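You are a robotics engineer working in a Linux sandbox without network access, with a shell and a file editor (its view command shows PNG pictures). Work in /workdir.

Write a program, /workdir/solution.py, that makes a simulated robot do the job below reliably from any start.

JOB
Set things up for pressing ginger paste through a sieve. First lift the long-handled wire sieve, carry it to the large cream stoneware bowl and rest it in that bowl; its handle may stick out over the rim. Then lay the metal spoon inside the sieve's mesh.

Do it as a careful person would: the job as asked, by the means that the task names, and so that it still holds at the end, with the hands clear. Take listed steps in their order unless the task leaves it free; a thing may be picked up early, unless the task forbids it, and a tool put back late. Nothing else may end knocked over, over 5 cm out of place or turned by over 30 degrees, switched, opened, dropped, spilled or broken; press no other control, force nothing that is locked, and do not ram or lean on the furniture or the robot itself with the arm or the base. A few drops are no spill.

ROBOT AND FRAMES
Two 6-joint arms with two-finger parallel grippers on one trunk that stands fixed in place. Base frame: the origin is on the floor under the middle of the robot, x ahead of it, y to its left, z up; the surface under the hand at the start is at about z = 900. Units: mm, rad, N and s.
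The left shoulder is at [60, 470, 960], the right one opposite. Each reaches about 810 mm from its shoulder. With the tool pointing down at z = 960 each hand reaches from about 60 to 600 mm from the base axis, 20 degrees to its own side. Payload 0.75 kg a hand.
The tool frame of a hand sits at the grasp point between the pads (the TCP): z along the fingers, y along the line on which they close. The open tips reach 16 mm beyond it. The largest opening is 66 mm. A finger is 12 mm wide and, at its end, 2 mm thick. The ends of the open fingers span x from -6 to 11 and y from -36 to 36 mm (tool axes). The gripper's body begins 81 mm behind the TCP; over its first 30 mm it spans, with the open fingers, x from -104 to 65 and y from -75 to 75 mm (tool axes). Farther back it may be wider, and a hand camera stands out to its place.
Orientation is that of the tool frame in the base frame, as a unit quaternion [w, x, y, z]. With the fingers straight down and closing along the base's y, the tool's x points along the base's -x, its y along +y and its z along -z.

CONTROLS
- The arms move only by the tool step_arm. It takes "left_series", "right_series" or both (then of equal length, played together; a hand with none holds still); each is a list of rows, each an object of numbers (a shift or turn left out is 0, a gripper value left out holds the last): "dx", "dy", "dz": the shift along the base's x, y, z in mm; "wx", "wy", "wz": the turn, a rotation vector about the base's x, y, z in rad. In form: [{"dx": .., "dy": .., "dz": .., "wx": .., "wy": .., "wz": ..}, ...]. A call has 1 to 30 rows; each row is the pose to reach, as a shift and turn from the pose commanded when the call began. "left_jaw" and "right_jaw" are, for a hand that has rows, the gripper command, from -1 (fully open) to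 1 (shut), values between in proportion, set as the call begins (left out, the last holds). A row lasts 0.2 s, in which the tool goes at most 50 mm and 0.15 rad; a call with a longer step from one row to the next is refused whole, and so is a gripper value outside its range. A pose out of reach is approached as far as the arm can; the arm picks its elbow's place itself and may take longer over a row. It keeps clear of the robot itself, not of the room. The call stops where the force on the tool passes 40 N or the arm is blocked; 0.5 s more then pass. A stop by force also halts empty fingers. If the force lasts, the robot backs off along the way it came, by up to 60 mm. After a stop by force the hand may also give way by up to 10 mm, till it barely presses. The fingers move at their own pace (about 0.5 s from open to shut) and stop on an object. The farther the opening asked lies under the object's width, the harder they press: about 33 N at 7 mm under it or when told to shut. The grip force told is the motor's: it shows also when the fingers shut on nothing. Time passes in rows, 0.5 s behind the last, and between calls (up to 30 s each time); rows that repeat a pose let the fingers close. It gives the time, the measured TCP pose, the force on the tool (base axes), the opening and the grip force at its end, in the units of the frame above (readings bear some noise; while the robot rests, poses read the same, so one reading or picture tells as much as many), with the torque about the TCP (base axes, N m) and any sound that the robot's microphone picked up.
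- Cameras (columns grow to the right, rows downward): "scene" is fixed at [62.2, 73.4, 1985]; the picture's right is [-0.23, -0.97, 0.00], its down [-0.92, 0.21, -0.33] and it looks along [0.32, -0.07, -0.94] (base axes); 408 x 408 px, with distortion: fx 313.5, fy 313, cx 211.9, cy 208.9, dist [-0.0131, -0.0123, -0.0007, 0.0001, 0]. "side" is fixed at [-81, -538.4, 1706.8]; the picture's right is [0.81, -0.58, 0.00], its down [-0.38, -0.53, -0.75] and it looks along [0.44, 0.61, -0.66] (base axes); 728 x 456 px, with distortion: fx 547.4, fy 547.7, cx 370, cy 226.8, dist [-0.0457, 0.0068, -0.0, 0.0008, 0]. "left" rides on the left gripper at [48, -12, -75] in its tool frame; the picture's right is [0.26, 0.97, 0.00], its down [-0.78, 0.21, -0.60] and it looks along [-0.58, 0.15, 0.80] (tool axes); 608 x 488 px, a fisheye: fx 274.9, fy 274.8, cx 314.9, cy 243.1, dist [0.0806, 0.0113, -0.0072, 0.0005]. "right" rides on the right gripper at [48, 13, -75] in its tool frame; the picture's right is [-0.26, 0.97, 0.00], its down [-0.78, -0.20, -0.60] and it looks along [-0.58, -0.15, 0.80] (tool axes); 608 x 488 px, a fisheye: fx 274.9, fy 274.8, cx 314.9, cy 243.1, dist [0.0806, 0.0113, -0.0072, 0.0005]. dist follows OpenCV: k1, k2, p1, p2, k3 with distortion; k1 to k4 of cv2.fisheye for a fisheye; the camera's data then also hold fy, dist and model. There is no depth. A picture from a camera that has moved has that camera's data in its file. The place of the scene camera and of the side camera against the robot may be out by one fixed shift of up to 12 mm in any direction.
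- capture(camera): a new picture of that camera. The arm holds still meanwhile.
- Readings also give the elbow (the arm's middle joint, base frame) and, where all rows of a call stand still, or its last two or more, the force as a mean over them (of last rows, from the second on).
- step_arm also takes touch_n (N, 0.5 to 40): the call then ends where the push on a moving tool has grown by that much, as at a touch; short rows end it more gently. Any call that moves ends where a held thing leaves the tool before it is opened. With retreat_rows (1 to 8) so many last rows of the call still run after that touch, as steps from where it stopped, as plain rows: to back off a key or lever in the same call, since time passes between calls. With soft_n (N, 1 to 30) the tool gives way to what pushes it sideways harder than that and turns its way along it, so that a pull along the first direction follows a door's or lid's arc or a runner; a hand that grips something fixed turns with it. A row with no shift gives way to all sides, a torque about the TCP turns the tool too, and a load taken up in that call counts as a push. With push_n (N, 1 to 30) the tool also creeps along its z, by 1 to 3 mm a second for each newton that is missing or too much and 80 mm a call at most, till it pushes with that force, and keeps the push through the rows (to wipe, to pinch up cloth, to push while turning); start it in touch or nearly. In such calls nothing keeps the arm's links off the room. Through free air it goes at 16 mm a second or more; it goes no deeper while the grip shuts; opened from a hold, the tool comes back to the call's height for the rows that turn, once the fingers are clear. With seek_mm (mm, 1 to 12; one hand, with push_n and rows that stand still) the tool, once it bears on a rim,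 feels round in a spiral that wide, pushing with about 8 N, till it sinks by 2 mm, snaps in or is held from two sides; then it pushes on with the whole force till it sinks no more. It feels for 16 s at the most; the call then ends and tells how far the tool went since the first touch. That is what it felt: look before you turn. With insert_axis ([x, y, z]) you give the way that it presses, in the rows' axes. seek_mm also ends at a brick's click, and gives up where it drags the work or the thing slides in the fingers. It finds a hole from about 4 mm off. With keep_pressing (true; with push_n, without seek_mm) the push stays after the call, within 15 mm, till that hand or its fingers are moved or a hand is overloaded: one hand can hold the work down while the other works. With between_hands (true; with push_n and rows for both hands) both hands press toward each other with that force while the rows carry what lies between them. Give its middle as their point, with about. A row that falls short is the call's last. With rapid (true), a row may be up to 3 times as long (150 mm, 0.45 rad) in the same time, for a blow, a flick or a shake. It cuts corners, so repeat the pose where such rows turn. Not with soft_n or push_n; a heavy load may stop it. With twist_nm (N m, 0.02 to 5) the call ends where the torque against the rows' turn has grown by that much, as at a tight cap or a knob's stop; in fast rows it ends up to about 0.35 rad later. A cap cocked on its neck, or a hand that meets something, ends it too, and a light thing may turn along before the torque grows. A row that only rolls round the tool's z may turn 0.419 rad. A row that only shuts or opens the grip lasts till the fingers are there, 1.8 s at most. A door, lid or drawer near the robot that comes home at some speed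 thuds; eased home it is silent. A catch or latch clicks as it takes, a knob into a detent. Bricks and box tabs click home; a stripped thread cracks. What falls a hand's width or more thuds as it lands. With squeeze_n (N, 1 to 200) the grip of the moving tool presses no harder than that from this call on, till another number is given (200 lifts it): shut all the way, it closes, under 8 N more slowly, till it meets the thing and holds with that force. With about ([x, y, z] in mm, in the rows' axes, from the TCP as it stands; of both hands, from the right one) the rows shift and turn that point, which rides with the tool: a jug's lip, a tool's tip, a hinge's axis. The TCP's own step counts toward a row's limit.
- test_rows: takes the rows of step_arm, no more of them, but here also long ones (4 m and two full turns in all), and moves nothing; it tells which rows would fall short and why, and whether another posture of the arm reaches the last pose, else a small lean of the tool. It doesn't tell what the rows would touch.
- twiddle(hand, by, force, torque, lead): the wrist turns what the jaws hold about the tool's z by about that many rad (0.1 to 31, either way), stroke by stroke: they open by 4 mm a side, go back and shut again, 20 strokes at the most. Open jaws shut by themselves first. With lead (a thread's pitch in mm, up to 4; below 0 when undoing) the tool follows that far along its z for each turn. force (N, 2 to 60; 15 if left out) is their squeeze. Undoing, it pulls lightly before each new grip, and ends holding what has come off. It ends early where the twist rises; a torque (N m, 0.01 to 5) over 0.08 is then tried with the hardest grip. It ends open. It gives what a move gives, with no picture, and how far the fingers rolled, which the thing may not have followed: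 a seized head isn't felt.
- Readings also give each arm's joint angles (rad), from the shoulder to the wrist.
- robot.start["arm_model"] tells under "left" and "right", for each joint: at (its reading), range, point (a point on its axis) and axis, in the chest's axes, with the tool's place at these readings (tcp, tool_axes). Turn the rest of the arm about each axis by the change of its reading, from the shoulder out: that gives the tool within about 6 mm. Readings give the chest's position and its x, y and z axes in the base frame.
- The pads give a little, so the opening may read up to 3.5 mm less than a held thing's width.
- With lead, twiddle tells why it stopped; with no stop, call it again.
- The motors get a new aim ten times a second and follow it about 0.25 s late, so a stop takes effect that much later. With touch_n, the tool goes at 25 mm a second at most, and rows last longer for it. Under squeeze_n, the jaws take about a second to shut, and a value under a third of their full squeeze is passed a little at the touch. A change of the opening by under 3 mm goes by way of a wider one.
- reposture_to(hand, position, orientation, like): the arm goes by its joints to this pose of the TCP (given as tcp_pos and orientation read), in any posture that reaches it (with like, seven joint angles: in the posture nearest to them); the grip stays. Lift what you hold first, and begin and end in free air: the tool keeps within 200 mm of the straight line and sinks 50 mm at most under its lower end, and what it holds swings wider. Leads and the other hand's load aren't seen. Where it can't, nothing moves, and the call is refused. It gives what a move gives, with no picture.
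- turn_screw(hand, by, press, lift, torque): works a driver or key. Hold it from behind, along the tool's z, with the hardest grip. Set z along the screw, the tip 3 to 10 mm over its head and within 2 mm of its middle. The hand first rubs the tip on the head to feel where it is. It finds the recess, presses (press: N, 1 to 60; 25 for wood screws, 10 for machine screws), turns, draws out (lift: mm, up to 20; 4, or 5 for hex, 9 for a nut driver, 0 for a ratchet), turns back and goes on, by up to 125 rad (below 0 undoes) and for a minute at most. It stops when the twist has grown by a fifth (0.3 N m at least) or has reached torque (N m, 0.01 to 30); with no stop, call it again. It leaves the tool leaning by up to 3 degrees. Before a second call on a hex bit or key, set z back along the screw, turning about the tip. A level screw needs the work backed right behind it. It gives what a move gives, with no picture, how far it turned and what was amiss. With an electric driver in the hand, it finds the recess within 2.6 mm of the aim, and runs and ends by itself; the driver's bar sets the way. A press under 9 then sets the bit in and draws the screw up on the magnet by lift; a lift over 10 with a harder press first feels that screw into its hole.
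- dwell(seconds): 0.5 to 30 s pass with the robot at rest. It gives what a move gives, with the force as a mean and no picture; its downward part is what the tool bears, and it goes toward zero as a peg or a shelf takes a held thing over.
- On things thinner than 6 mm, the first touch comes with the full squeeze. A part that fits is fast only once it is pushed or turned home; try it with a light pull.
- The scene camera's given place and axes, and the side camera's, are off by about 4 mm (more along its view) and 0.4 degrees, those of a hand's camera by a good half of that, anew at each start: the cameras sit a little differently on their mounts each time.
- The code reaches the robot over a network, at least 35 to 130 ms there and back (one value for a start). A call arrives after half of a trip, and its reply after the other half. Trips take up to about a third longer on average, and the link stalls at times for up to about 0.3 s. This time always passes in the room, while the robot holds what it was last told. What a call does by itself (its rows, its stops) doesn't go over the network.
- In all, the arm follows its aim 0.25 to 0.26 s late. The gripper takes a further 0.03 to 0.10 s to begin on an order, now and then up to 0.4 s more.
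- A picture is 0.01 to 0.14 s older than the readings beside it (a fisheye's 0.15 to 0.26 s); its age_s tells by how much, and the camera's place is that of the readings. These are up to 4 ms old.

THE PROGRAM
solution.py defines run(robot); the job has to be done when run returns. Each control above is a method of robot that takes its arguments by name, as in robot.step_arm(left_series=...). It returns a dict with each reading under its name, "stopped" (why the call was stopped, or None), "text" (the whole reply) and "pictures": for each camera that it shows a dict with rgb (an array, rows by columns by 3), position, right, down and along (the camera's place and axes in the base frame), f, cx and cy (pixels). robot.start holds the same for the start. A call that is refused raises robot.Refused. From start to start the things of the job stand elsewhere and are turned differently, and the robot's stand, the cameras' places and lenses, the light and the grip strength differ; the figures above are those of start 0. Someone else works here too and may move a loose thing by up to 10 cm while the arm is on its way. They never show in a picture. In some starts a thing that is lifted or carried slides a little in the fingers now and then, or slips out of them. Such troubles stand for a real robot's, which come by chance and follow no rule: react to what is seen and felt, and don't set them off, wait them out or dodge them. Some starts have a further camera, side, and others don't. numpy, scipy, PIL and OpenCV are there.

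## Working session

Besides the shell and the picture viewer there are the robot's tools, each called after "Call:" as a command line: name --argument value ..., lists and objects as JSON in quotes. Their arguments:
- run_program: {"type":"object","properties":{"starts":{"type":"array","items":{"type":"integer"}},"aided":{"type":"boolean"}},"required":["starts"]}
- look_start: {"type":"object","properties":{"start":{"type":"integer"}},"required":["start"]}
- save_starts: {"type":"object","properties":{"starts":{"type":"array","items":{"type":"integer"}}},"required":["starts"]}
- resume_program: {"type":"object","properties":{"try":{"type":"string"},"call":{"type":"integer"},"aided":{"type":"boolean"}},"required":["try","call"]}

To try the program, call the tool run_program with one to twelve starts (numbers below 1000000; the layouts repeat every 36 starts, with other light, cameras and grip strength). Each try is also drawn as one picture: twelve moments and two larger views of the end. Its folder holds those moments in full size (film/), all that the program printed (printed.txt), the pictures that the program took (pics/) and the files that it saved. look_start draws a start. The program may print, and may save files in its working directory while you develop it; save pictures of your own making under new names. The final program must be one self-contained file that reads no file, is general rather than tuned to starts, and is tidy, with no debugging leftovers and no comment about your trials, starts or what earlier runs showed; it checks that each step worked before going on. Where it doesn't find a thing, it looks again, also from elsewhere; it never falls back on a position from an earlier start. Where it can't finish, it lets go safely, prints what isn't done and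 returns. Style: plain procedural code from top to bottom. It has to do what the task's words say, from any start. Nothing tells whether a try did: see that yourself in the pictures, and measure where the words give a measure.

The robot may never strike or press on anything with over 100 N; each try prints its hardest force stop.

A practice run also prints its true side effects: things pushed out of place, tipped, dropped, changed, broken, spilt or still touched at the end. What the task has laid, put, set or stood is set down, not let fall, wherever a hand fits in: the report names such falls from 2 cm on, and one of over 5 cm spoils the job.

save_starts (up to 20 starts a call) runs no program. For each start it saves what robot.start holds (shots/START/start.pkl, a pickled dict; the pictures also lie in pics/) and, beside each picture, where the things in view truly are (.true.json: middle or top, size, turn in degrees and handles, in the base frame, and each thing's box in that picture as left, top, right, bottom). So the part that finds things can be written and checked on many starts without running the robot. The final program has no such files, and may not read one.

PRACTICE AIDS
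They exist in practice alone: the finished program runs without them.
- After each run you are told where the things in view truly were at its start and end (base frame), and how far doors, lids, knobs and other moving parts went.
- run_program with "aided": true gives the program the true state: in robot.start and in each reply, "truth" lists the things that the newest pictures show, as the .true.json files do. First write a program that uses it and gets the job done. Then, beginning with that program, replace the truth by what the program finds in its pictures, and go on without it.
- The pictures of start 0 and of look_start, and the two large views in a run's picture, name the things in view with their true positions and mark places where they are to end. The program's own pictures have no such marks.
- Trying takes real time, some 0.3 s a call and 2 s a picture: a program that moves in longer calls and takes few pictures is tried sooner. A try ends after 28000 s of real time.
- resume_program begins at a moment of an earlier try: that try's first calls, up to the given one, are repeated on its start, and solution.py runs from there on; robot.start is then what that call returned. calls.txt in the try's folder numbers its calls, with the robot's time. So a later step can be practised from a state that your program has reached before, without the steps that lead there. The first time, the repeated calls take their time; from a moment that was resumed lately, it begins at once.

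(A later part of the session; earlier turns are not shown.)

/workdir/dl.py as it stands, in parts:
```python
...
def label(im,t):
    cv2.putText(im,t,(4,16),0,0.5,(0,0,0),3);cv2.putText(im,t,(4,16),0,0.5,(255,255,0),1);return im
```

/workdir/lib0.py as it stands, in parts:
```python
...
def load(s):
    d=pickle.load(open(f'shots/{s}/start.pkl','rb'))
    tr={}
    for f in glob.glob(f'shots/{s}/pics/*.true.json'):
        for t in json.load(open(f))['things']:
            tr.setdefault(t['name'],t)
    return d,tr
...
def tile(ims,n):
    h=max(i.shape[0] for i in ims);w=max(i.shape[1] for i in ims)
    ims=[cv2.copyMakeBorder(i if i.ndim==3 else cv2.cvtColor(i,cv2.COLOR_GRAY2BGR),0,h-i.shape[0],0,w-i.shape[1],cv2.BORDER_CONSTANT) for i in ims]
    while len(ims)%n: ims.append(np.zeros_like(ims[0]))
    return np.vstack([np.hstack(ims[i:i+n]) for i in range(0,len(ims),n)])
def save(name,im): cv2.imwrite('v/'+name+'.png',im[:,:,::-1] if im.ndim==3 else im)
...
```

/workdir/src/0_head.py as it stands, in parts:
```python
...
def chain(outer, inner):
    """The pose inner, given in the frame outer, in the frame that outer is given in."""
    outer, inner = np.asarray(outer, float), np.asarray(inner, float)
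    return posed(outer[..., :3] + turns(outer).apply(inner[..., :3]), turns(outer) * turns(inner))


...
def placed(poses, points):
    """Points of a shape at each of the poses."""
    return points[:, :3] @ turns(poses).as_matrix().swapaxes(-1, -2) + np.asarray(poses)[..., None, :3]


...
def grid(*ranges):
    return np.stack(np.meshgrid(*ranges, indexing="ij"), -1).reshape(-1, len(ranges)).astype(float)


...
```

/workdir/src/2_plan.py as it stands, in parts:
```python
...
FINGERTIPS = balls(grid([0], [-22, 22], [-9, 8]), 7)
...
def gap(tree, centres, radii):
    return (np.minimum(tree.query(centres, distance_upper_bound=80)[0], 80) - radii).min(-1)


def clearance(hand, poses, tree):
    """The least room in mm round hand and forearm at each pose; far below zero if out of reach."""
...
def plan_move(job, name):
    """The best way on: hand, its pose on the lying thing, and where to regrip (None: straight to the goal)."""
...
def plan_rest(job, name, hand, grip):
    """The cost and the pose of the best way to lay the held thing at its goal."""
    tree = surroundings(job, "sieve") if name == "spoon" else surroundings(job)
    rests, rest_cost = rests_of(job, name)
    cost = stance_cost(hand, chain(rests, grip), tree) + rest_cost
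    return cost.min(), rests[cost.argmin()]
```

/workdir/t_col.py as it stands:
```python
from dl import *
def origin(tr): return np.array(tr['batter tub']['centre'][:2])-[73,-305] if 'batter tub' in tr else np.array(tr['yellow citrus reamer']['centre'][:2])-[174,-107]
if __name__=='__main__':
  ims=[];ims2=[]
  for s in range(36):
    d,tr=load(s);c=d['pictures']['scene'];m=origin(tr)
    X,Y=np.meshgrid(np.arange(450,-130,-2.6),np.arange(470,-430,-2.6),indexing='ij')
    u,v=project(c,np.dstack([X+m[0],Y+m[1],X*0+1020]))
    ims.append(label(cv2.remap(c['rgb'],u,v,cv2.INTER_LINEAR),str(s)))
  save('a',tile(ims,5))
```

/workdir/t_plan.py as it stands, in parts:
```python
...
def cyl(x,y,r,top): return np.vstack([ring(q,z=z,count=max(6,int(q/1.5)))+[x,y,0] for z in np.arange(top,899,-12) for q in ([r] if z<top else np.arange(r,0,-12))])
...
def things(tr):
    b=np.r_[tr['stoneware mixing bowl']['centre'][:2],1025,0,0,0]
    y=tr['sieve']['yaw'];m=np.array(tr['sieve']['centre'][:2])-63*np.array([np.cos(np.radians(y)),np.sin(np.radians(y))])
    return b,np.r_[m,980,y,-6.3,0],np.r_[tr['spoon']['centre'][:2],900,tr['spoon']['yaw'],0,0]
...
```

```bash
cd /workdir && cat src/probe_lib.py src/probe2.py; cat summary.txt | head -50; ls runs runs/009*/ ; cat shots/0/pics/000_scene.true.json | head -c 3000
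```

```text
np.set_printoptions(suppress=True, precision=1, linewidth=170)
TR = {}
def upd(r):
    for t in r.get('truth', []): TR[t['name']] = t
def snap(job, *cams):
    for c in cams:
        r = job['robot'].capture(camera=c); upd(r)
    return r['pictures'][c]
def show(job, hand, tag=''):
    r = job['reading']
    print(tag, 't', r['t'], hand_pose(job, hand), 'F', np.array(r.get(hand+'_mean force', r[hand+'_force'])), 'w', r[hand+'_grip_width'], r[hand+'_grasp_force'], r['stopped'], [l for l in r['text'].split('\n') if 'sound' in l or 'heard' in l])
def true(*names):
    for n in names:
        t = TR[n]; print('   TRUE', n, t['centre'], t['size'], t['yaw'], t['tilt'], t['foot_top_z'], t.get('handles'))
def true_sieve():
    s = TR['sieve']; m = np.array(s['centre']); hp = np.array(s['handles'][0]); v = hp - m
    pitch = np.degrees(np.arctan2(v[2], np.hypot(v[0], v[1]))) - 7.9 - 6.3
    p = np.r_[hp, np.degrees(np.arctan2(v[1], v[0])), pitch, 0]
    return chain(p, [-171, 0, 0, 0, 0, 0])
def true_bowl(): return np.r_[TR['stoneware mixing bowl']['centre'][:2], 1025, 0, 0, 0]
def true_spoon(): return np.r_[TR['spoon']['centre'][:2], 900, TR['spoon']['yaw'], 0, 0]
def cyl(x,y,r,top): return np.vstack([ring(q,z=z,count=max(6,int(q/1.5)))+[x,y,0] for z in np.arange(top,899,-12) for q in ([r] if z<top else np.arange(r,0,-12))])
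def true_clutter(m):
    P=[cyl(73,-305,92,1108),cyl(73,-215,20,1108),cyl(174,-107,62,1030),cyl(174,-107,25,1055),cyl(110,-68,15,1020),cyl(294,-23,37,1028),cyl(328,40,32,1060),cyl(328,40,18,1100),cyl(269,-156,45,994),
       grid(np.arange(190,431,12),np.arange(310,441,12),[940,965]),grid(np.arange(370,480,12),np.arange(-110,50,12),np.arange(900,1101,25))]
    return np.vstack(P)+[*m,0]

def down(job, h, g, mode):
    settle(job, h, raised(g, 35), 20)
    glide(job, h, raised(g, 10), 8)
    if mode == 'touch':
        p = hand_pose(job, h)
        play(job, h, np.array([raised(p, -4 * i) for i in range(1, 12)]), touch_n=5); show(job, h, ' touch'); print(job['reading']['stopped'])
        return
    zs = [hand_pose(job, h)[2]]
    for i in range(14):
        p = hand_pose(job, h)
        play(job, h, np.array([raised(p, -3)] * 2)); zs.append(hand_pose(job, h)[2])
        if len(zs) > 2 and zs[-3] - zs[-1] < 1.2: break
    print('  zs', np.array(zs), job['reading'][h + '_force'])
    if mode == 'back':
        play(job, h, np.array([raised(hand_pose(job, h), 9)] * 2)); show(job, h, ' back')

def run(robot):
    job = dict(robot=robot, reading=robot.start); h = 'right'
    set_jaws(job, h, 40); snap(job, 'scene')
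    sv, b = true_sieve(), true_bowl()
    tree = cKDTree(np.vstack([true_clutter([400, -180]), placed(b, BOWL_WALL), placed(sv, SIEVE_FRAME)]))
    def travel(goal, **kw):
        cs, room = route(h, hand_pose(job, h), goal, tree); print('  route room %.0f' % room)
        for c in cs: glide(job, h, c, **kw)
    home = np.array([480, -135, 900, 35, 0, 0.])
    tests = [(15, 0, 22, 'step'), (-45, 0, 30, 'step'), (-45, 0, 30, 'back'), (-45, 0, 30, 'touch'), (-70, 0, 35, 'back'), (-20, 0, 10, 'back'), (0, 25, 30, 'back'), (-45, -25, 30, 'back'),
             (15, 0, 44, 'back'), (15, 30, 40, 'touch'), (-70, 0, 10, 'touch'), (63, 0, 30, 'back'), (63, 40, 30, 'back')]
    for s, mis, t, mode in tests:
        snap(job, h); sp = true_spoon()
        g = chain(sp, [s, 0, 16, mis, t, 0])
        room = clearance(h, g[None], tree)[0]
        print('=== s', s, 'mis', mis, 'tilt', t, mode, 'spoon', sp, TR['spoon']['tilt'], 'room %.0f' % room)
        if room < 12: continue
        travel(raised(g, 35), right_jaw=1 - (40 if s < 40 else 64) / 33)
        down(job, h, g, mode)
        set_jaws(job, h, 0); show(job, h, 'shut'); z = hand_pose(job, h)[2]
        glide(job, h, raised(g, 50), 15); snap(job, h); show(job, h, 'up'); true('spoon')
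        print('RES', s, mis, t, mode, 'w', job['reading'][h + '_grip_width'], 'tilt', TR['spoon']['tilt'], 'ft', TR['spoon']['foot_top_z'], 'z', z)
        p = chain(home, [s, 0, z - 900 + 2, 0, t, 0])
        glide(job, h, raised(p, 40), 15); settle(job, h, p, 8)
        set_jaws(job, h, 40 if s < 40 else 64)
        glide(job, h, raised(p, 60), 15)
0 ['scene', 'right', 'left', 'side'] [  62.2   73.4 1985. ] (408, 408, 3) 313.5 [300.3, 470.3, 1157.6] [300.6, -470.5, 1158.0] [-0.0, 0.1, 960.2]
     sieve [339.0, -202.0, 946.0] [347.0, 170.0, 93.0] -87.0 0 [900.0, 993.0] [[344.0, -310.0, 961.0]]
     stonew [357.0, 147.0, 962.0] [260.0, 256.0, 125.0] -174.0 0 [900.0, 1025.0] None
     spoon [587.0, -62.0, 909.0] [189.0, 39.0, 18.0] 19.0 0 [900.0, 918.0] [[562.0, -71.0, 908.0]]
1 ['scene', 'right', 'left', 'side'] [ 411.4  -71.2 2026.8] (408, 408, 3) 509.0 [300.3, 470.4, 1158.4] [276.5, -221.7, 1212.3] [-0.0, 0.1, 959.7]
     sieve [350.0, -230.0, 946.0] [347.0, 170.0, 93.0] -90.0 0 [900.0, 993.0] [[350.0, -338.0, 961.0]]
     stonew [400.0, 70.0, 962.0] [260.0, 256.0, 125.0] -90.0 0 [900.0, 1025.0] None
     spoon [579.0, -81.0, 909.0] [189.0, 39.0, 18.0] -94.0 0 [900.0, 918.0] [[581.0, -55.0, 908.0]]
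2 ['scene', 'right', 'left', 'side'] [ 353.7   76.4 2044.2] (408, 408, 3) 556.6 [300.5, 469.9, 1158.2] [300.0, -470.0, 1158.4] [-0.0, -0.1, 959.9]
     sieve [400.0, -180.0, 946.0] [347.0, 170.0, 93.0] -90.0 0 [900.0, 993.0] [[400.0, -288.0, 961.0]]
     stonew [450.0, 120.0, 962.0] [260.0, 256.0, 125.0] -90.0 0 [900.0, 1025.0] None
     spoon [569.0, -116.0, 909.0] [189.0, 39.0, 18.0] 63.0 0 [900.0, 918.0] [[557.0, -140.0, 908.0]]
3 ['scene', 'right', 'left', 'side'] [ 601.4 -338.2 1996.9] (408, 408, 3) 419.8 [278.6, 219.0, 1212.6] [300.6, -470.3, 1158.5] [-0.1, -0.0, 959.9]
     sieve [450.0, -30.0, 946.0] [347.0, 170.0, 93.0] -90.0 0 [900.0, 993.0] [[450.0, -138.0, 961.0]]
     stonew [450.0, 309.0, 962.0] [260.0, 256.0, 125.0] -83.0 0 [900.0, 1025.0] None
     spoon [630.0, 70.0, 909.0] [189.0, 39.0, 18.0] 0.0 0 [900.0, 918.0] [[604.0, 70.0, 908.0]]
4 ['scene', 'right', 'left', 'side'] [ 451.9  154.9 2023.6] (408, 408, 3) 487.0 [299.7, 469.8, 1158.3] [262.9, -237.8, 1212.8] [0.2, 0.1, 960.0]
     sieve [350.0, -230.0, 946.0] [347.0, 170.0, 93.0] -90.0 0 [900.0, 993.0] [[350.0, -338.0, 961.0]]
     stonew [367.0, 115.0, 962.0] [260.0, 256.0, 125.0] 172.0 0 [900.0, 1025.0] None
     spoon [515.0, -140.0, 909.0] [189.0, 39.0, 18.0] -74.0 0 [900.0, 918.0] [[508.0, -115.0, 908.0]]
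5 ['scene', 'right', 'left', 'side'] [ 490.6  132.1 2018.9] (408, 408, 3) 529.9 [300.4, 469.6, 1158.0] [282.5, -213.3, 1212.5] [0.2, 0.1, 960.1]
     sieve [350.0, -230.0, 946.0] [347.0, 170.0, 93.0] -90.0 0 [900.0, 993.0] [[350.0, -338.0, 961.0]]
     stonew [400.0, 70.0, 962.0] [260.0, 256.0, 125.0] -90.0 0 [900.0, 1025.0] None
     spoon [582.0, -112.0, 909.0] [189.0, 39.0, 18.0] 180.0 0 [900.0, 918.0] [[608.0, -112.0, 908.0]]
6 ['scene', 'right', 'left', 'side'] [ 336.3  194.4 2034.4] (408, 408, 3) 556.6 [300.2, 469.8, 1158.0] [264.4, -236.1, 1212.7] [-0.1, 0.1, 960.0]
     sieve [400.0, -280.0, 946.0] [347.0, 170.0, 93.0] -90.0 0 [900.0, 993.0] [[400.0, -388.0, 961.0]]
     stonew [450.0, 20.0, 962.0] [260.0, 256.0, 125.0] -90.0 0 [900.0, 1025.0] None
     spoon [647.0, -118.0, 909.0] [189.0, 39.0, 18.0] 85.0 0 [900.0, 918.0] [[645.0, -144.0, 908.0]]
7 ['scene', 'right', 'left', 'side'] [ 490.3  185.9 2011.6] (408, 408, 3) 470.1 [300.6, 469.7, 1158.2] [297.5, -192.6, 1212.2] [-0.0, 0.1, 960.1]
     sieve [350.0, -230.0, 946.0] [347.0, 170.0, 93.0] -90.0 0 [900.0, 993.0] [[350.0, -338.0, 961.0]]
     stonew [360.0, 114.0, 962.0] [260.0, 256.0, 125.0] -86.0 0 [900.0, 1025.0] None
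     spoon [585.0, -90.0, 909.0] [189.0, 39.0, 18.0] -75.0 0 [900.0, 918.0] [[578.0, -65.0, 908.0]]
8 ['scene', 'right', 'left', 'side'] [ 316.3  101.6 2027.6] (408, 408, 3) 486.3 [300.0, 470.5, 1158.3] [293.0, -200.9, 1212.7] [-0.0, 0.1, 960.0]
     sieve [350.0, -230.0, 946.0] [347.0, 170.0, 93.0] -90.0 0 [900.0, 993.0] [[350.0, -338.0, 961.0]]
     stonew [375.0, 138.0, 962.0] [260.0, 256.0, 125.0] 83.0 0 [900.0, 1025.0] None
     spoon [592.0, -68.0, 909.0] [189.0, 39.0, 18.0] 78.0 0 [900.0, 918.0] [[587.0, -94.0, 908.0]]
9 ['scene', 'right', 'left', 'side'] [ 470.7  257.6 2014.6] (408, 408, 3) 530.1 [300.4, 470.1, 1158.1] [277.9, -313.0, 1237.8] [-0.2, -0.0, 959.9]
     sieve [350.0, -280.0, 946.0] [347.0, 170.0, 93.0] -90.0 0 [900.0, 993.0] [[350.0, -388.0, 961.0]]
     stonew [400.0, 20.0, 962.0] [260.0, 256.0, 125.0] -90.0 0 [900.0, 1025.0] None
     spoon [588.0, -164.0, 909.0] [189.0, 39.0, 18.0] 179.0 0 [900.0, 918.0] [[614.0, -165.0, 908.0]]
10 ['scene', 'right', 'left', 'side'] [ 346.8 -220.  2013.1] (408, 408, 3) 482.1 [300.5, 470.4, 1158.2] [300.4, -469.9, 1158.2] [0.2, -0.2, 960.0]
     sieve [350.0, -130.0, 946.0] [347.0, 170.0, 93.0] -90.0 0 [900.0, 993.0] [[350.0, -238.0, 961.0]]
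     stonew [400.0, 170.0, 962.0] [260.0, 256.0, 125.0] -90.0 0 [900.0, 1025.0] None
     spoon [509.0, -68.0, 909.0] [189.0, 39.0, 18.0] 110.0 0 [900.0, 918.0] [[518.0, -93.0, 908.0]]
11 ['scene', 'right', 'left', 'side'] [ 463.6  151.8 2025.2] (408, 408, 3) 477.1 [299.9, 469.8, 1157.9] [289.2, -204.4, 1212.5] [-0.1, 0.1, 959.8]
     sieve [400.0, -230.0, 946.0] [347.0, 170.0, 93.0] -90.0 0 [900.0, 993.0] [[400.0, -338.0, 961.0]]
     stonew [406.0, 114.0, 962.0] [260.0, 256.0, 125.0] -87.0 0 [900.0, 1025.0] None
     spoon [580.0, -130.0, 909.0] [189.0, 39.0, 18.0] 0.0 0 [900.0, 918.0] [[554.0, -130.0, 908.0]]
12 ['scene', 'right', 'left', 'side'] [ 419.   195.1 2013.5] (408, 408, 3) 469.5 [300.0, 470.3, 1158.1] [277.7, -220.9, 1212.1] [-0.2, -0.0, 960.0]
     sieve [350.0, -230.0, 946.0] [347.0, 170.0, 93.0] -90.0 0 [900.0, 993.0] [[350.0, -338.0, 961.0]]
runs:
003_start2
004_start2
005_start20
006_start2
007_start2
008_start2
009_start2

runs/009_start2/:
calls.txt
film
film.png
pics
printed.txt
solution.py
{"time_s": 0.0, "things": [{"name": "sieve", "centre": [339.0, -202.0, 946.0], "size": [347.0, 170.0, 93.0], "yaw": -87.0, "tilt": 0, "foot_top_z": [900.0, 993.0], "handles": [[344.0, -310.0, 961.0]], "box": [225, 194, 320, 244]}, {"name": "stoneware mixing bowl", "centre": [357.0, 147.0, 962.0], "size": [260.0, 256.0, 125.0], "yaw": -174.0, "tilt": 0, "foot_top_z": [900.0, 1025.0], "box": [129, 189, 210, 268]}, {"name": "spoon", "centre": [587.0, -62.0, 909.0], "size": [189.0, 39.0, 18.0], "yaw": 19.0, "tilt": 0, "foot_top_z": [900.0, 918.0], "handles": [[562.0, -71.0, 908.0]], "box": [203, 147, 231, 187]}, {"name": "batter tub lid", "centre": [423.0, -535.0, 1105.0], "size": [180.0, 180.0, 7.0], "yaw": -90.0, "tilt": 0, "foot_top_z": [1102.0, 1108.0], "box": [345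, 130, 392, 179]}, {"name": "batter tub", "centre": [423.0, -535.0, 1003.0], "size": [203.0, 173.0, 206.0], "yaw": -90.0, "tilt": 0, "foot_top_z": [900.0, 1106.0], "box": [328, 131, 400, 200]}, {"name": "yellow citrus reamer", "centre": [524.0, -337.0, 1030.0], "size": [123.0, 128.0, 50.0], "yaw": -90.0, "tilt": 0, "foot_top_z": [1004.0, 1055.0], "box": [280, 136, 316, 170]}, {"name": "juicer cup", "centre": [516.0, -336.0, 961.0], "size": [121.0, 140.0, 121.0], "yaw": -90.0, "tilt": 0, "foot_top_z": [900.0, 1021.0], "box": [279, 144, 309, 183]}, {"name": "spare tub lid", "centre": [577.0, -709.0, 1107.0], "size": [201.0, 195.0, 7.0], "yaw": -90.0, "tilt": 0, "foot_top_z": [1104.0, 1110.0], "box": [376, 81, 427, 130]}, {"name": "spare tub", "centre": [577.0, -712.0, 1004.0], "size": [188.0, 218.0, 208.0], "yaw": -90.0, "tilt": 0, "foot_top_z": [900.0, 1108.0], "box": [357, 82, 427, 154]}, {"name": "steel milk jug", "centre": [619.0, -386.0, 947.0], "size": [120.0, 89.0, 94.0], "yaw": -150.0, "tilt": 0, "foot_top_z": [900.0, 994.0], "box": [282, 120, 311, 149]}, {"name": "gold jar lid", "centre": [644.0, -253.0, 1022.0], "size": [69.0, 69.0, 11.0], "yaw": -70.0, "tilt": 0, "foot_top_z": [1017.0, 1028.0], "box": [256, 119, 275, 137]}]}
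```

View /workdir/start0/pics/000_side.png

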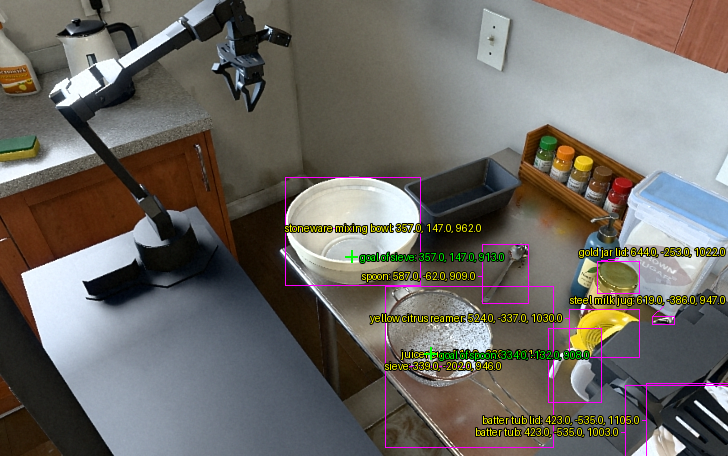

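View /workdir/start0/pics/000_scene.png

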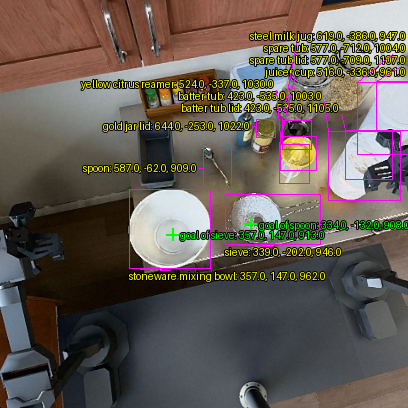

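```bash
cd /workdir
cat > t_plan4.py <<'E'
from t_plan import *
from multiprocessing import Pool
def parts(s):
    d,tr=load(s);m=np.array(tr['batter tub']['centre'][:2])-[73,-305] if 'batter tub' in tr else np.array(tr['yellow citrus reamer']['centre'][:2])-[174,-107]
    P=dict(tub=np.r_[cyl(73,-305,92,1108),cyl(73,-215,20,1108)],reamer=np.r_[cyl(174,-107,62,1030),cyl(174,-107,25,1055)],handle=cyl(110,-68,15,1020),jar=cyl(294,-23,37,1028),bottle=np.r_[cyl(328,40,32,1060),cyl(328,40,18,1100)],jug=cyl(269,-156,45,994),
       pan=grid(np.arange(190,431,12),np.arange(310,441,12),[940,965]),box=grid(np.arange(370,480,12),np.arange(-110,50,12),np.arange(900,1101,25)))
    return {k:v+[*m,0] for k,v in P.items()},tr
def one(s):
    P,tr=parts(s);b,sv,sp=things(tr);t0=time.time()
    job=dict(clutter=np.vstack([P[k] for k in sys.argv[2].split(',')]),bowl=b,sieve=sv,spoon=sp);out='%2d'%s
    T={k:cKDTree(v) for k,v in P.items()}
    job['ground']=np.array([chain(sv,[-60,0,0,0,0,0])[:2],chain(sv,[150,0,0,0,0,0])[:2],b[:2],sp[:2]])
    def rep(hand,h):
        r={k:min(clearance(hand,h[None],t)[0],gap(t,placed(h,FINGERTIPS),FINGERTIPS[:,3])) for k,t in T.items()}
        return ''.join(' %s:%.0f'%(k,v) for k,v in r.items() if v<25)
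    for name in('sieve','spoon'):
        for k in range(3):
            c,hand,g,via=plan_move(job,name)
            out+=' | %s %s%s'%(name,hand[0],rep(hand,chain(job[name],g)))
            G=g.copy();G[3]=np.round(G[3]/180)*180
            if via is None:
                _,rest=plan_rest(job,name,hand,G);out+=' >'+rep(hand,chain(rest,G))
                job[name]=rest
                if name=='sieve': job[name][2]=995.5;job[name][4]=15.4
                break
            job[name]=via;out+=' via'+rep(hand,chain(via,G))
    return out
for l in Pool(2).map(one,eval(sys.argv[1])): print(l)
E
OMP_NUM_THREADS=1 python t_plan4.py "range(36)" tub,reamer,handle
```

```text
 0 | sieve r > | spoon r via | spoon l >
 1 | sieve r > | spoon r >
 2 | sieve r > | spoon r via | spoon l >
 3 | sieve r via | sieve l > | spoon l >
 4 | sieve r > | spoon r >
 5 | sieve r > | spoon r >
 6 | sieve r > | spoon r tub:24 reamer:21 handle:24 jar:-4 bottle:11 jug:24 pan:24 box:24 >
 7 | sieve r > | spoon l tub:24 reamer:24 handle:24 jar:24 bottle:24 jug:24 pan:-2 box:24 >
 8 | sieve r > | spoon r jar:11 bottle:-1 via | spoon l >
 9 | sieve r > | spoon r bottle:22 >
10 | sieve r tub:23 > | spoon r reamer:21 via | spoon l >
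11 | sieve r > | spoon r tub:17 reamer:17 handle:17 jar:17 bottle:17 jug:17 pan:17 box:17 >
12 | sieve r > | spoon r tub:24 reamer:24 handle:24 jar:24 bottle:24 jug:24 pan:24 box:24 >
13 | sieve r > | spoon r >
14 | sieve r > | spoon l tub:-200 reamer:-200 handle:-200 jar:-200 bottle:-200 jug:-200 pan:-200 box:-200 >
15 | sieve r tub:23 > | spoon l tub:17 reamer:17 handle:17 jar:17 bottle:17 jug:17 pan:-8 box:17 >
16 | sieve r > | spoon r tub:24 reamer:11 handle:24 jar:-3 bottle:7 jug:24 pan:24 box:24 >
17 | sieve r > | spoon r >
18 | sieve r tub:23 > | spoon r via | spoon l >
19 | sieve r tub:23 > | spoon l pan:18 >
20 | sieve r > | spoon r >
21 | sieve r > | spoon r >
22 | sieve r tub:23 > | spoon l >
23 | sieve r > | spoon r >
24 | sieve r tub:23 > | spoon r reamer:20 via | spoon l >
25 | sieve r > | spoon r tub:17 reamer:17 handle:17 jar:17 bottle:17 jug:17 pan:17 box:17 >
26 | sieve r > | spoon r tub:17 reamer:17 handle:17 jar:17 bottle:17 jug:17 pan:17 box:17 >
27 | sieve r > | spoon r reamer:22 jar:-3 bottle:6 >
28 | sieve r via | sieve l > | spoon l >
29 | sieve r > | spoon l tub:24 reamer:24 handle:24 jar:24 bottle:24 jug:24 pan:24 box:24 >
30 | sieve r > | spoon r >
31 | sieve r > | spoon r tub:24 reamer:24 handle:24 jar:24 bottle:17 jug:24 pan:24 box:24 >
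32 | sieve r > | spoon r via | spoon l >
33 | sieve r tub:23 > | spoon r via | spoon l >
34 | sieve r > | spoon r >
35 | sieve r via | sieve l > | spoon l >
```

```bash
cd /workdir && cat > t_v1.py <<'E'
from dl import *
from t_col import origin
ims=[]
for s in eval(sys.argv[1]):
    d,tr=load(s)
    for n in sys.argv[2].split(','):
        c=d['pictures'][n];im=c['rgb']
        f=456/im.shape[0]
        ims.append(label(cv2.resize(im,None,fx=f,fy=f,interpolation=cv2.INTER_CUBIC),str(s)))
save('a',tile(ims,int(sys.argv[3])))
E
OMP_NUM_THREADS=1 python t_v1.py "[1,2,3,6,7,8,15,16,25,27,29,14]" scene 4
```

```text
(no output)
```

View /workdir/v/a.png

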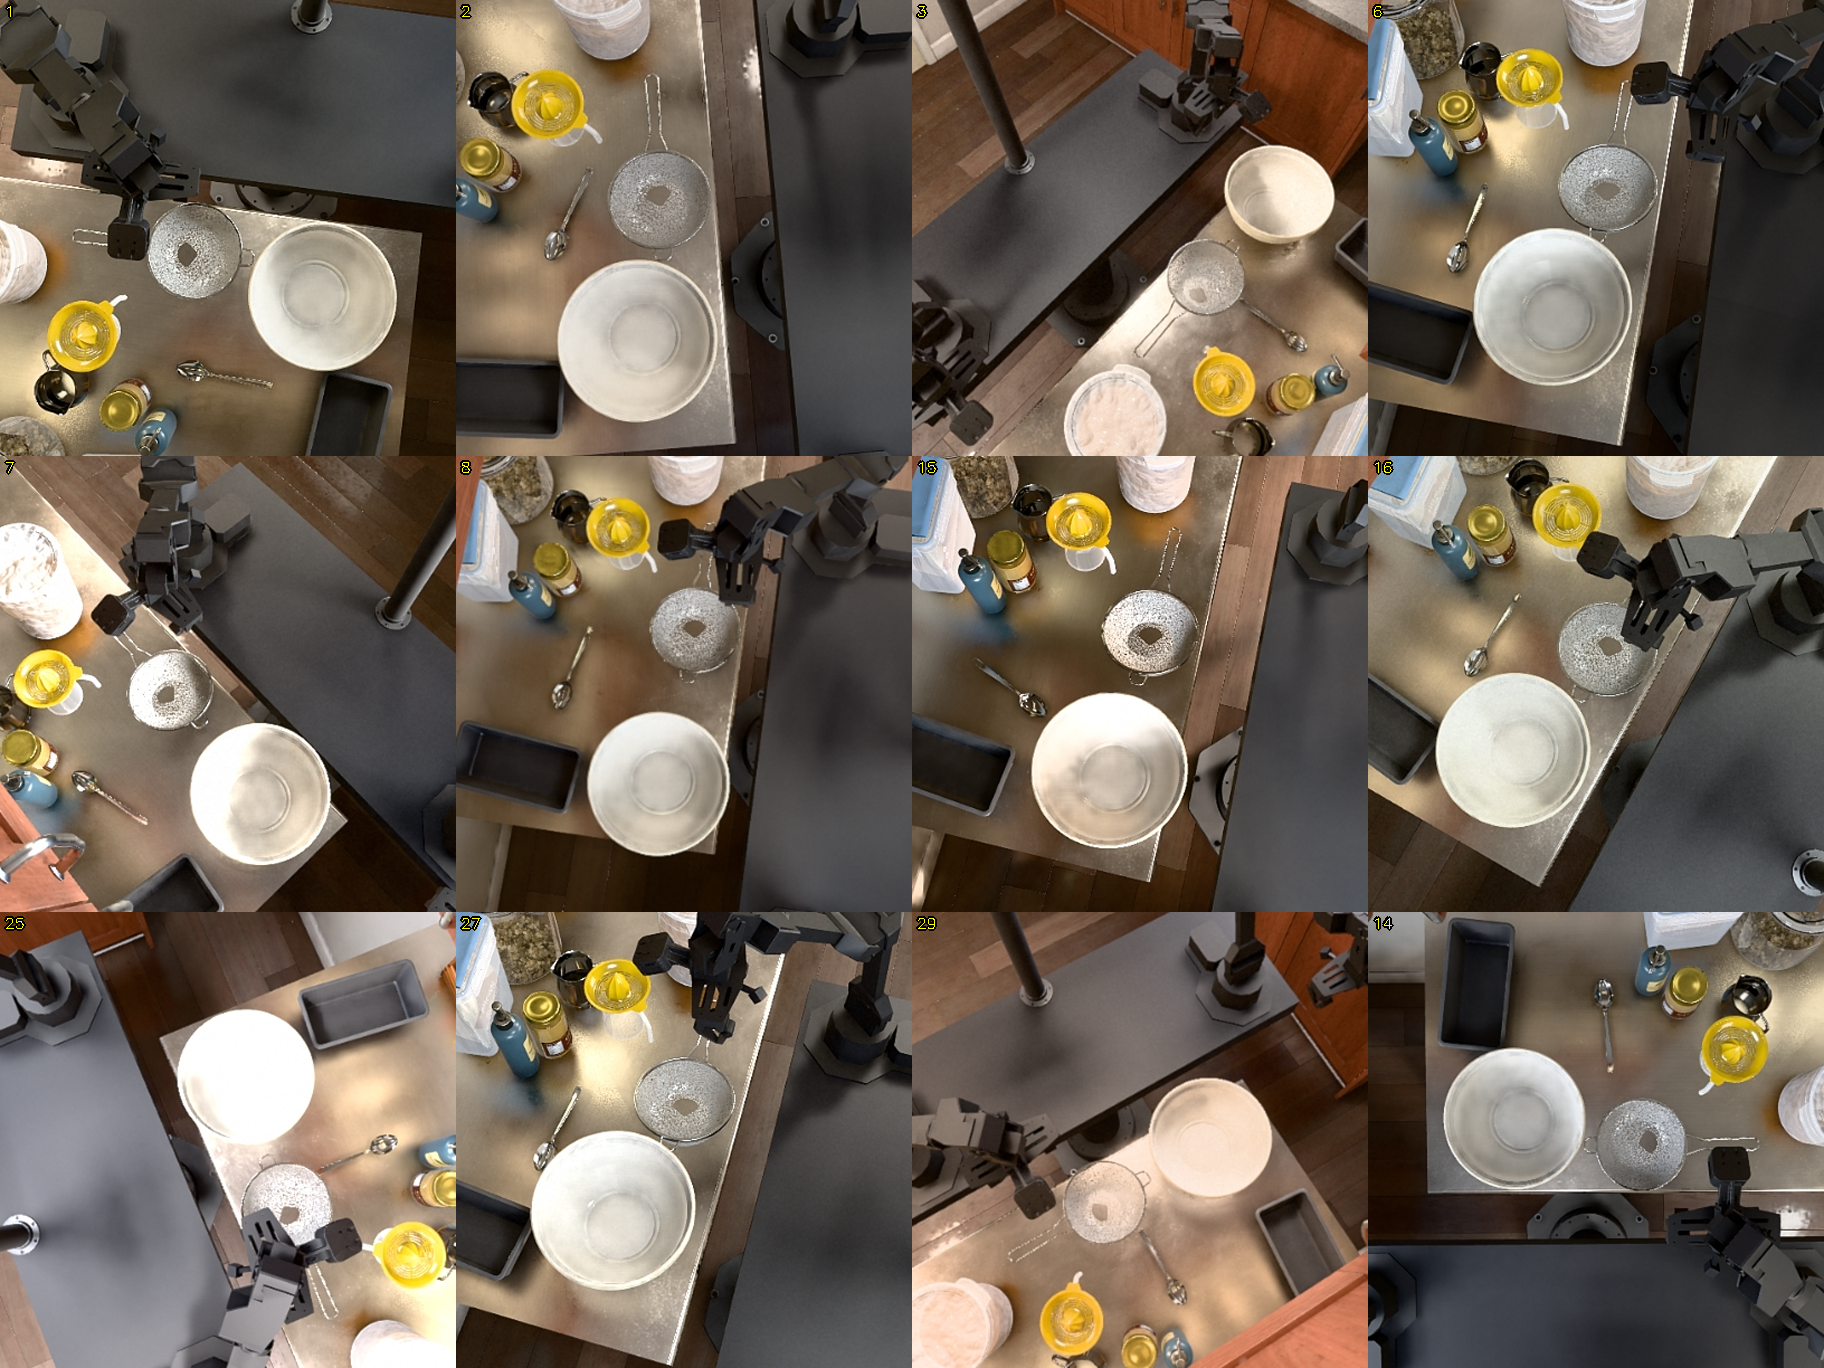

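```bash
cd /workdir && OMP_NUM_THREADS=1 python t_v1.py "[0,2,3,10,15,25,1,14,29]" right 3 && cp v/a.png v/b.png && OMP_NUM_THREADS=1 python t_v1.py "[1,2,3,6,7,8,15,25,14]" side 3
```

```text
(no output)
```

View /workdir/v/b.png

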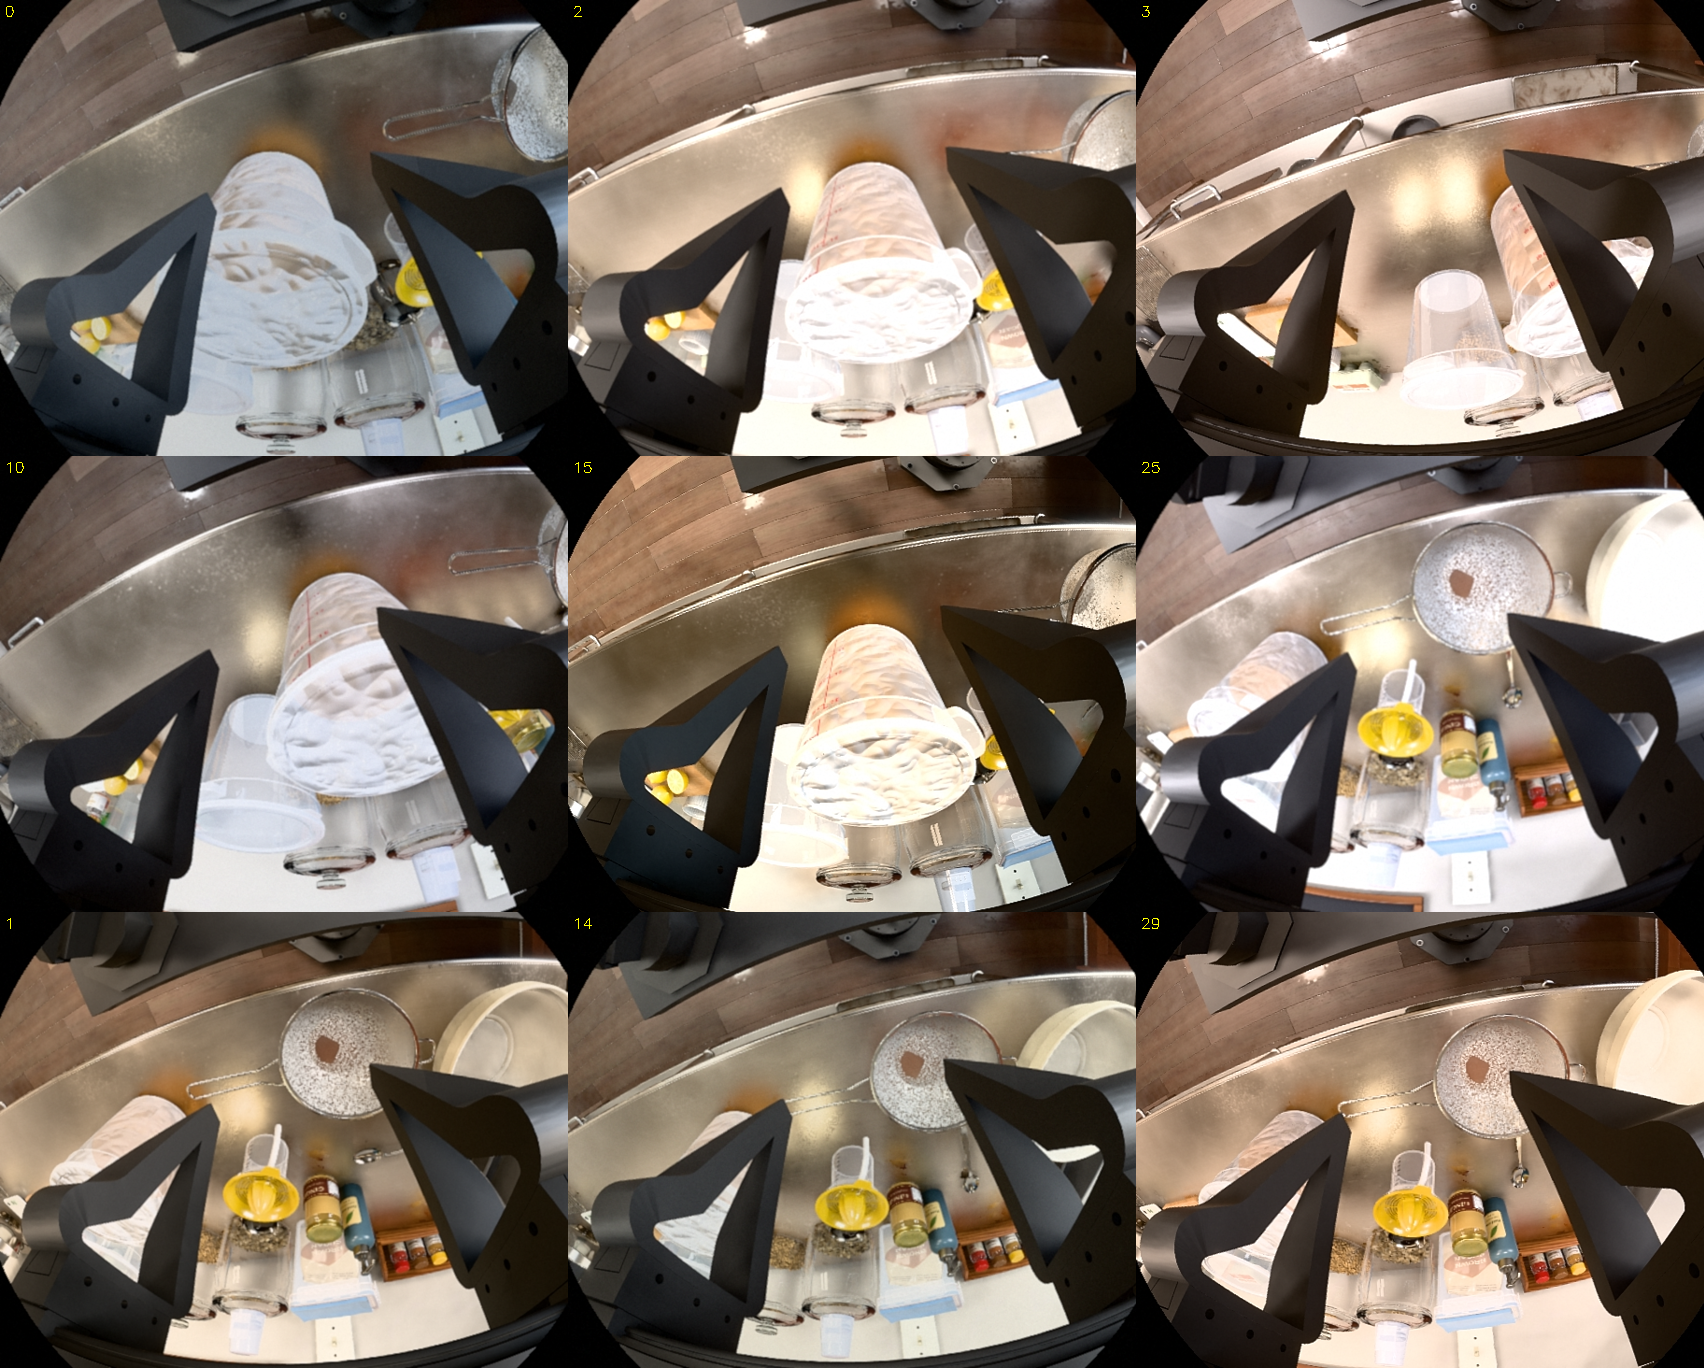

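View /workdir/v/a.png

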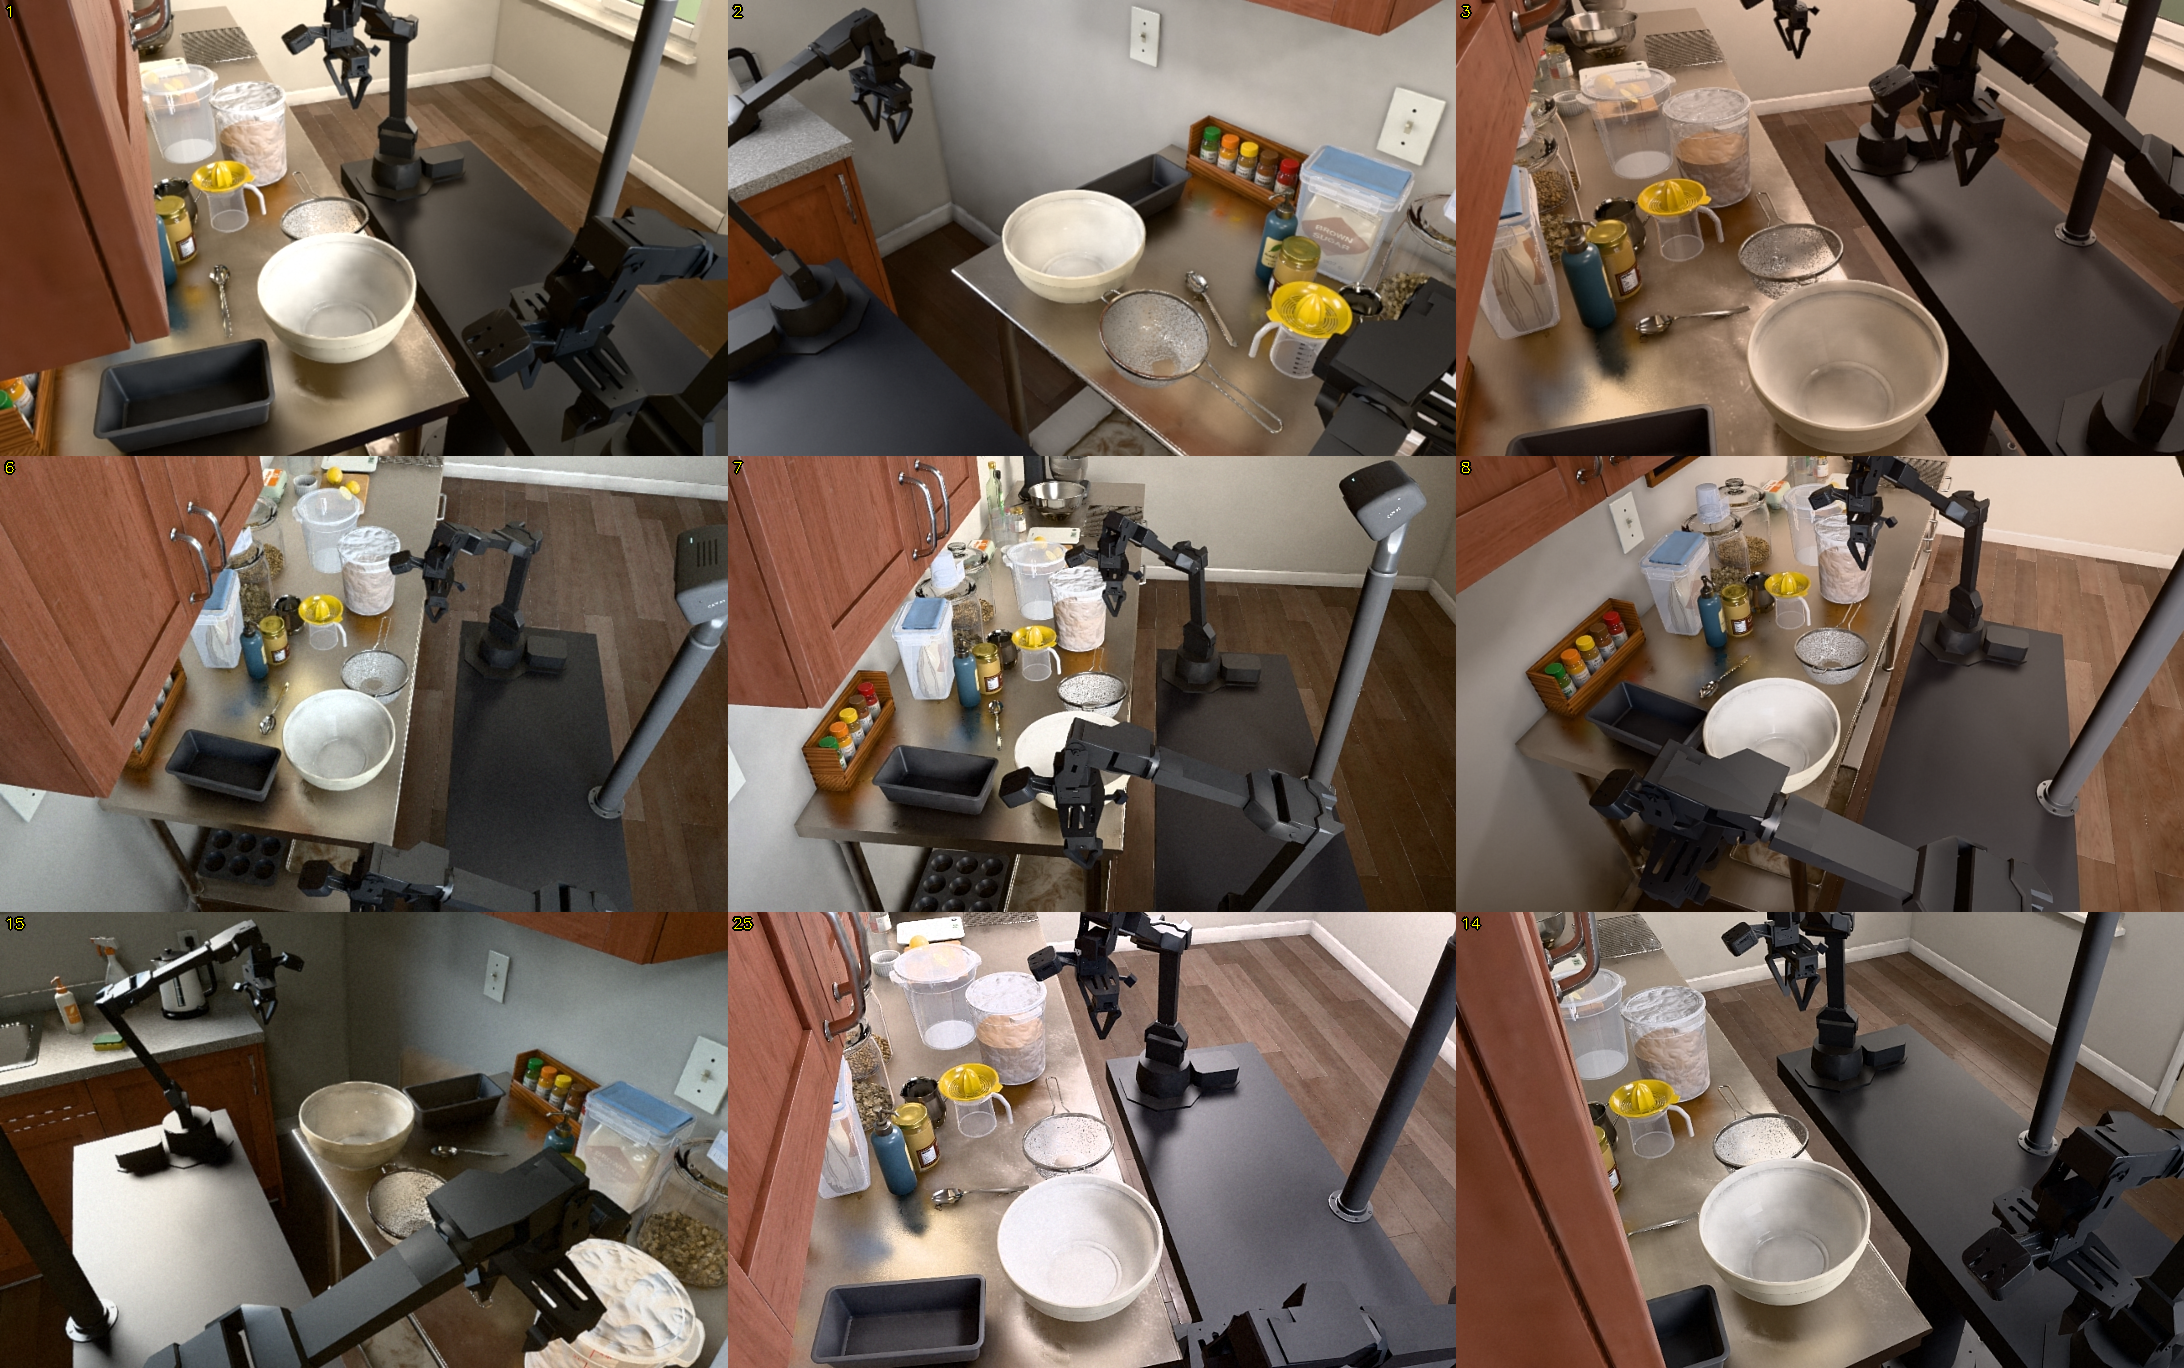

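Call:
save_starts --starts '[36,37,38,39,40,41,42,43,44,45,46,47,48,49,50,51,52,53,54,55]'

```text
shots/36: start.pkl, pics/000_scene.true.json, pics/000_right.true.json, pics/000_left.true.json, pics/000_side.true.json
shots/37: start.pkl, pics/000_scene.true.json, pics/000_right.true.json, pics/000_left.true.json, pics/000_side.true.json
shots/38: start.pkl, pics/000_scene.true.json, pics/000_right.true.json, pics/000_left.true.json, pics/000_side.true.json
shots/39: start.pkl, pics/000_scene.true.json, pics/000_right.true.json, pics/000_left.true.json, pics/000_side.true.json
shots/40: start.pkl, pics/000_scene.true.json, pics/000_right.true.json, pics/000_left.true.json, pics/000_side.true.json
shots/41: start.pkl, pics/000_scene.true.json, pics/000_right.true.json, pics/000_left.true.json, pics/000_side.true.json
shots/42: start.pkl, pics/000_scene.true.json, pics/000_right.true.json, pics/000_left.true.json, pics/000_side.true.json
shots/43: start.pkl, pics/000_scene.true.json, pics/000_right.true.json, pics/000_left.true.json, pics/000_side.true.json
shots/44: start.pkl, pics/000_scene.true.json, pics/000_right.true.json, pics/000_left.true.json, pics/000_side.true.json
shots/45: start.pkl, pics/000_scene.true.json, pics/000_right.true.json, pics/000_left.true.json, pics/000_side.true.json
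shots/46: start.pkl, pics/000_scene.true.json, pics/000_right.true.json, pics/000_left.true.json, pics/000_side.true.json
shots/47: start.pkl, pics/000_scene.true.json, pics/000_right.true.json, pics/000_left.true.json, pics/000_side.true.json
shots/48: start.pkl, pics/000_scene.true.json, pics/000_right.true.json, pics/000_left.true.json, pics/000_side.true.json
shots/49: start.pkl, pics/000_scene.true.json, pics/000_right.true.json, pics/000_left.true.json, pics/000_side.true.json
shots/50: start.pkl, pics/000_scene.true.json, pics/000_right.true.json, pics/000_left.true.json, pics/000_side.true.json
shots/51: start.pkl, pics/000_scene.true.json, pics/000_right.true.json, pics/000_left.true.json, pics/000_side.true.json
shots/52: start.pkl, pics/000_scene.true.json, pics/000_right.true.json, pics/000_left.true.json, pics/000_side.true.json
shots/53: start.pkl, pics/000_scene.true.json, pics/000_right.true.json, pics/000_left.true.json, pics/000_side.true.json
shots/54: start.pkl, pics/000_scene.true.json, pics/000_right.true.json, pics/000_left.true.json, pics/000_side.true.json
shots/55: start.pkl, pics/000_scene.true.json, pics/000_right.true.json, pics/000_left.true.json, pics/000_side.true.json
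```

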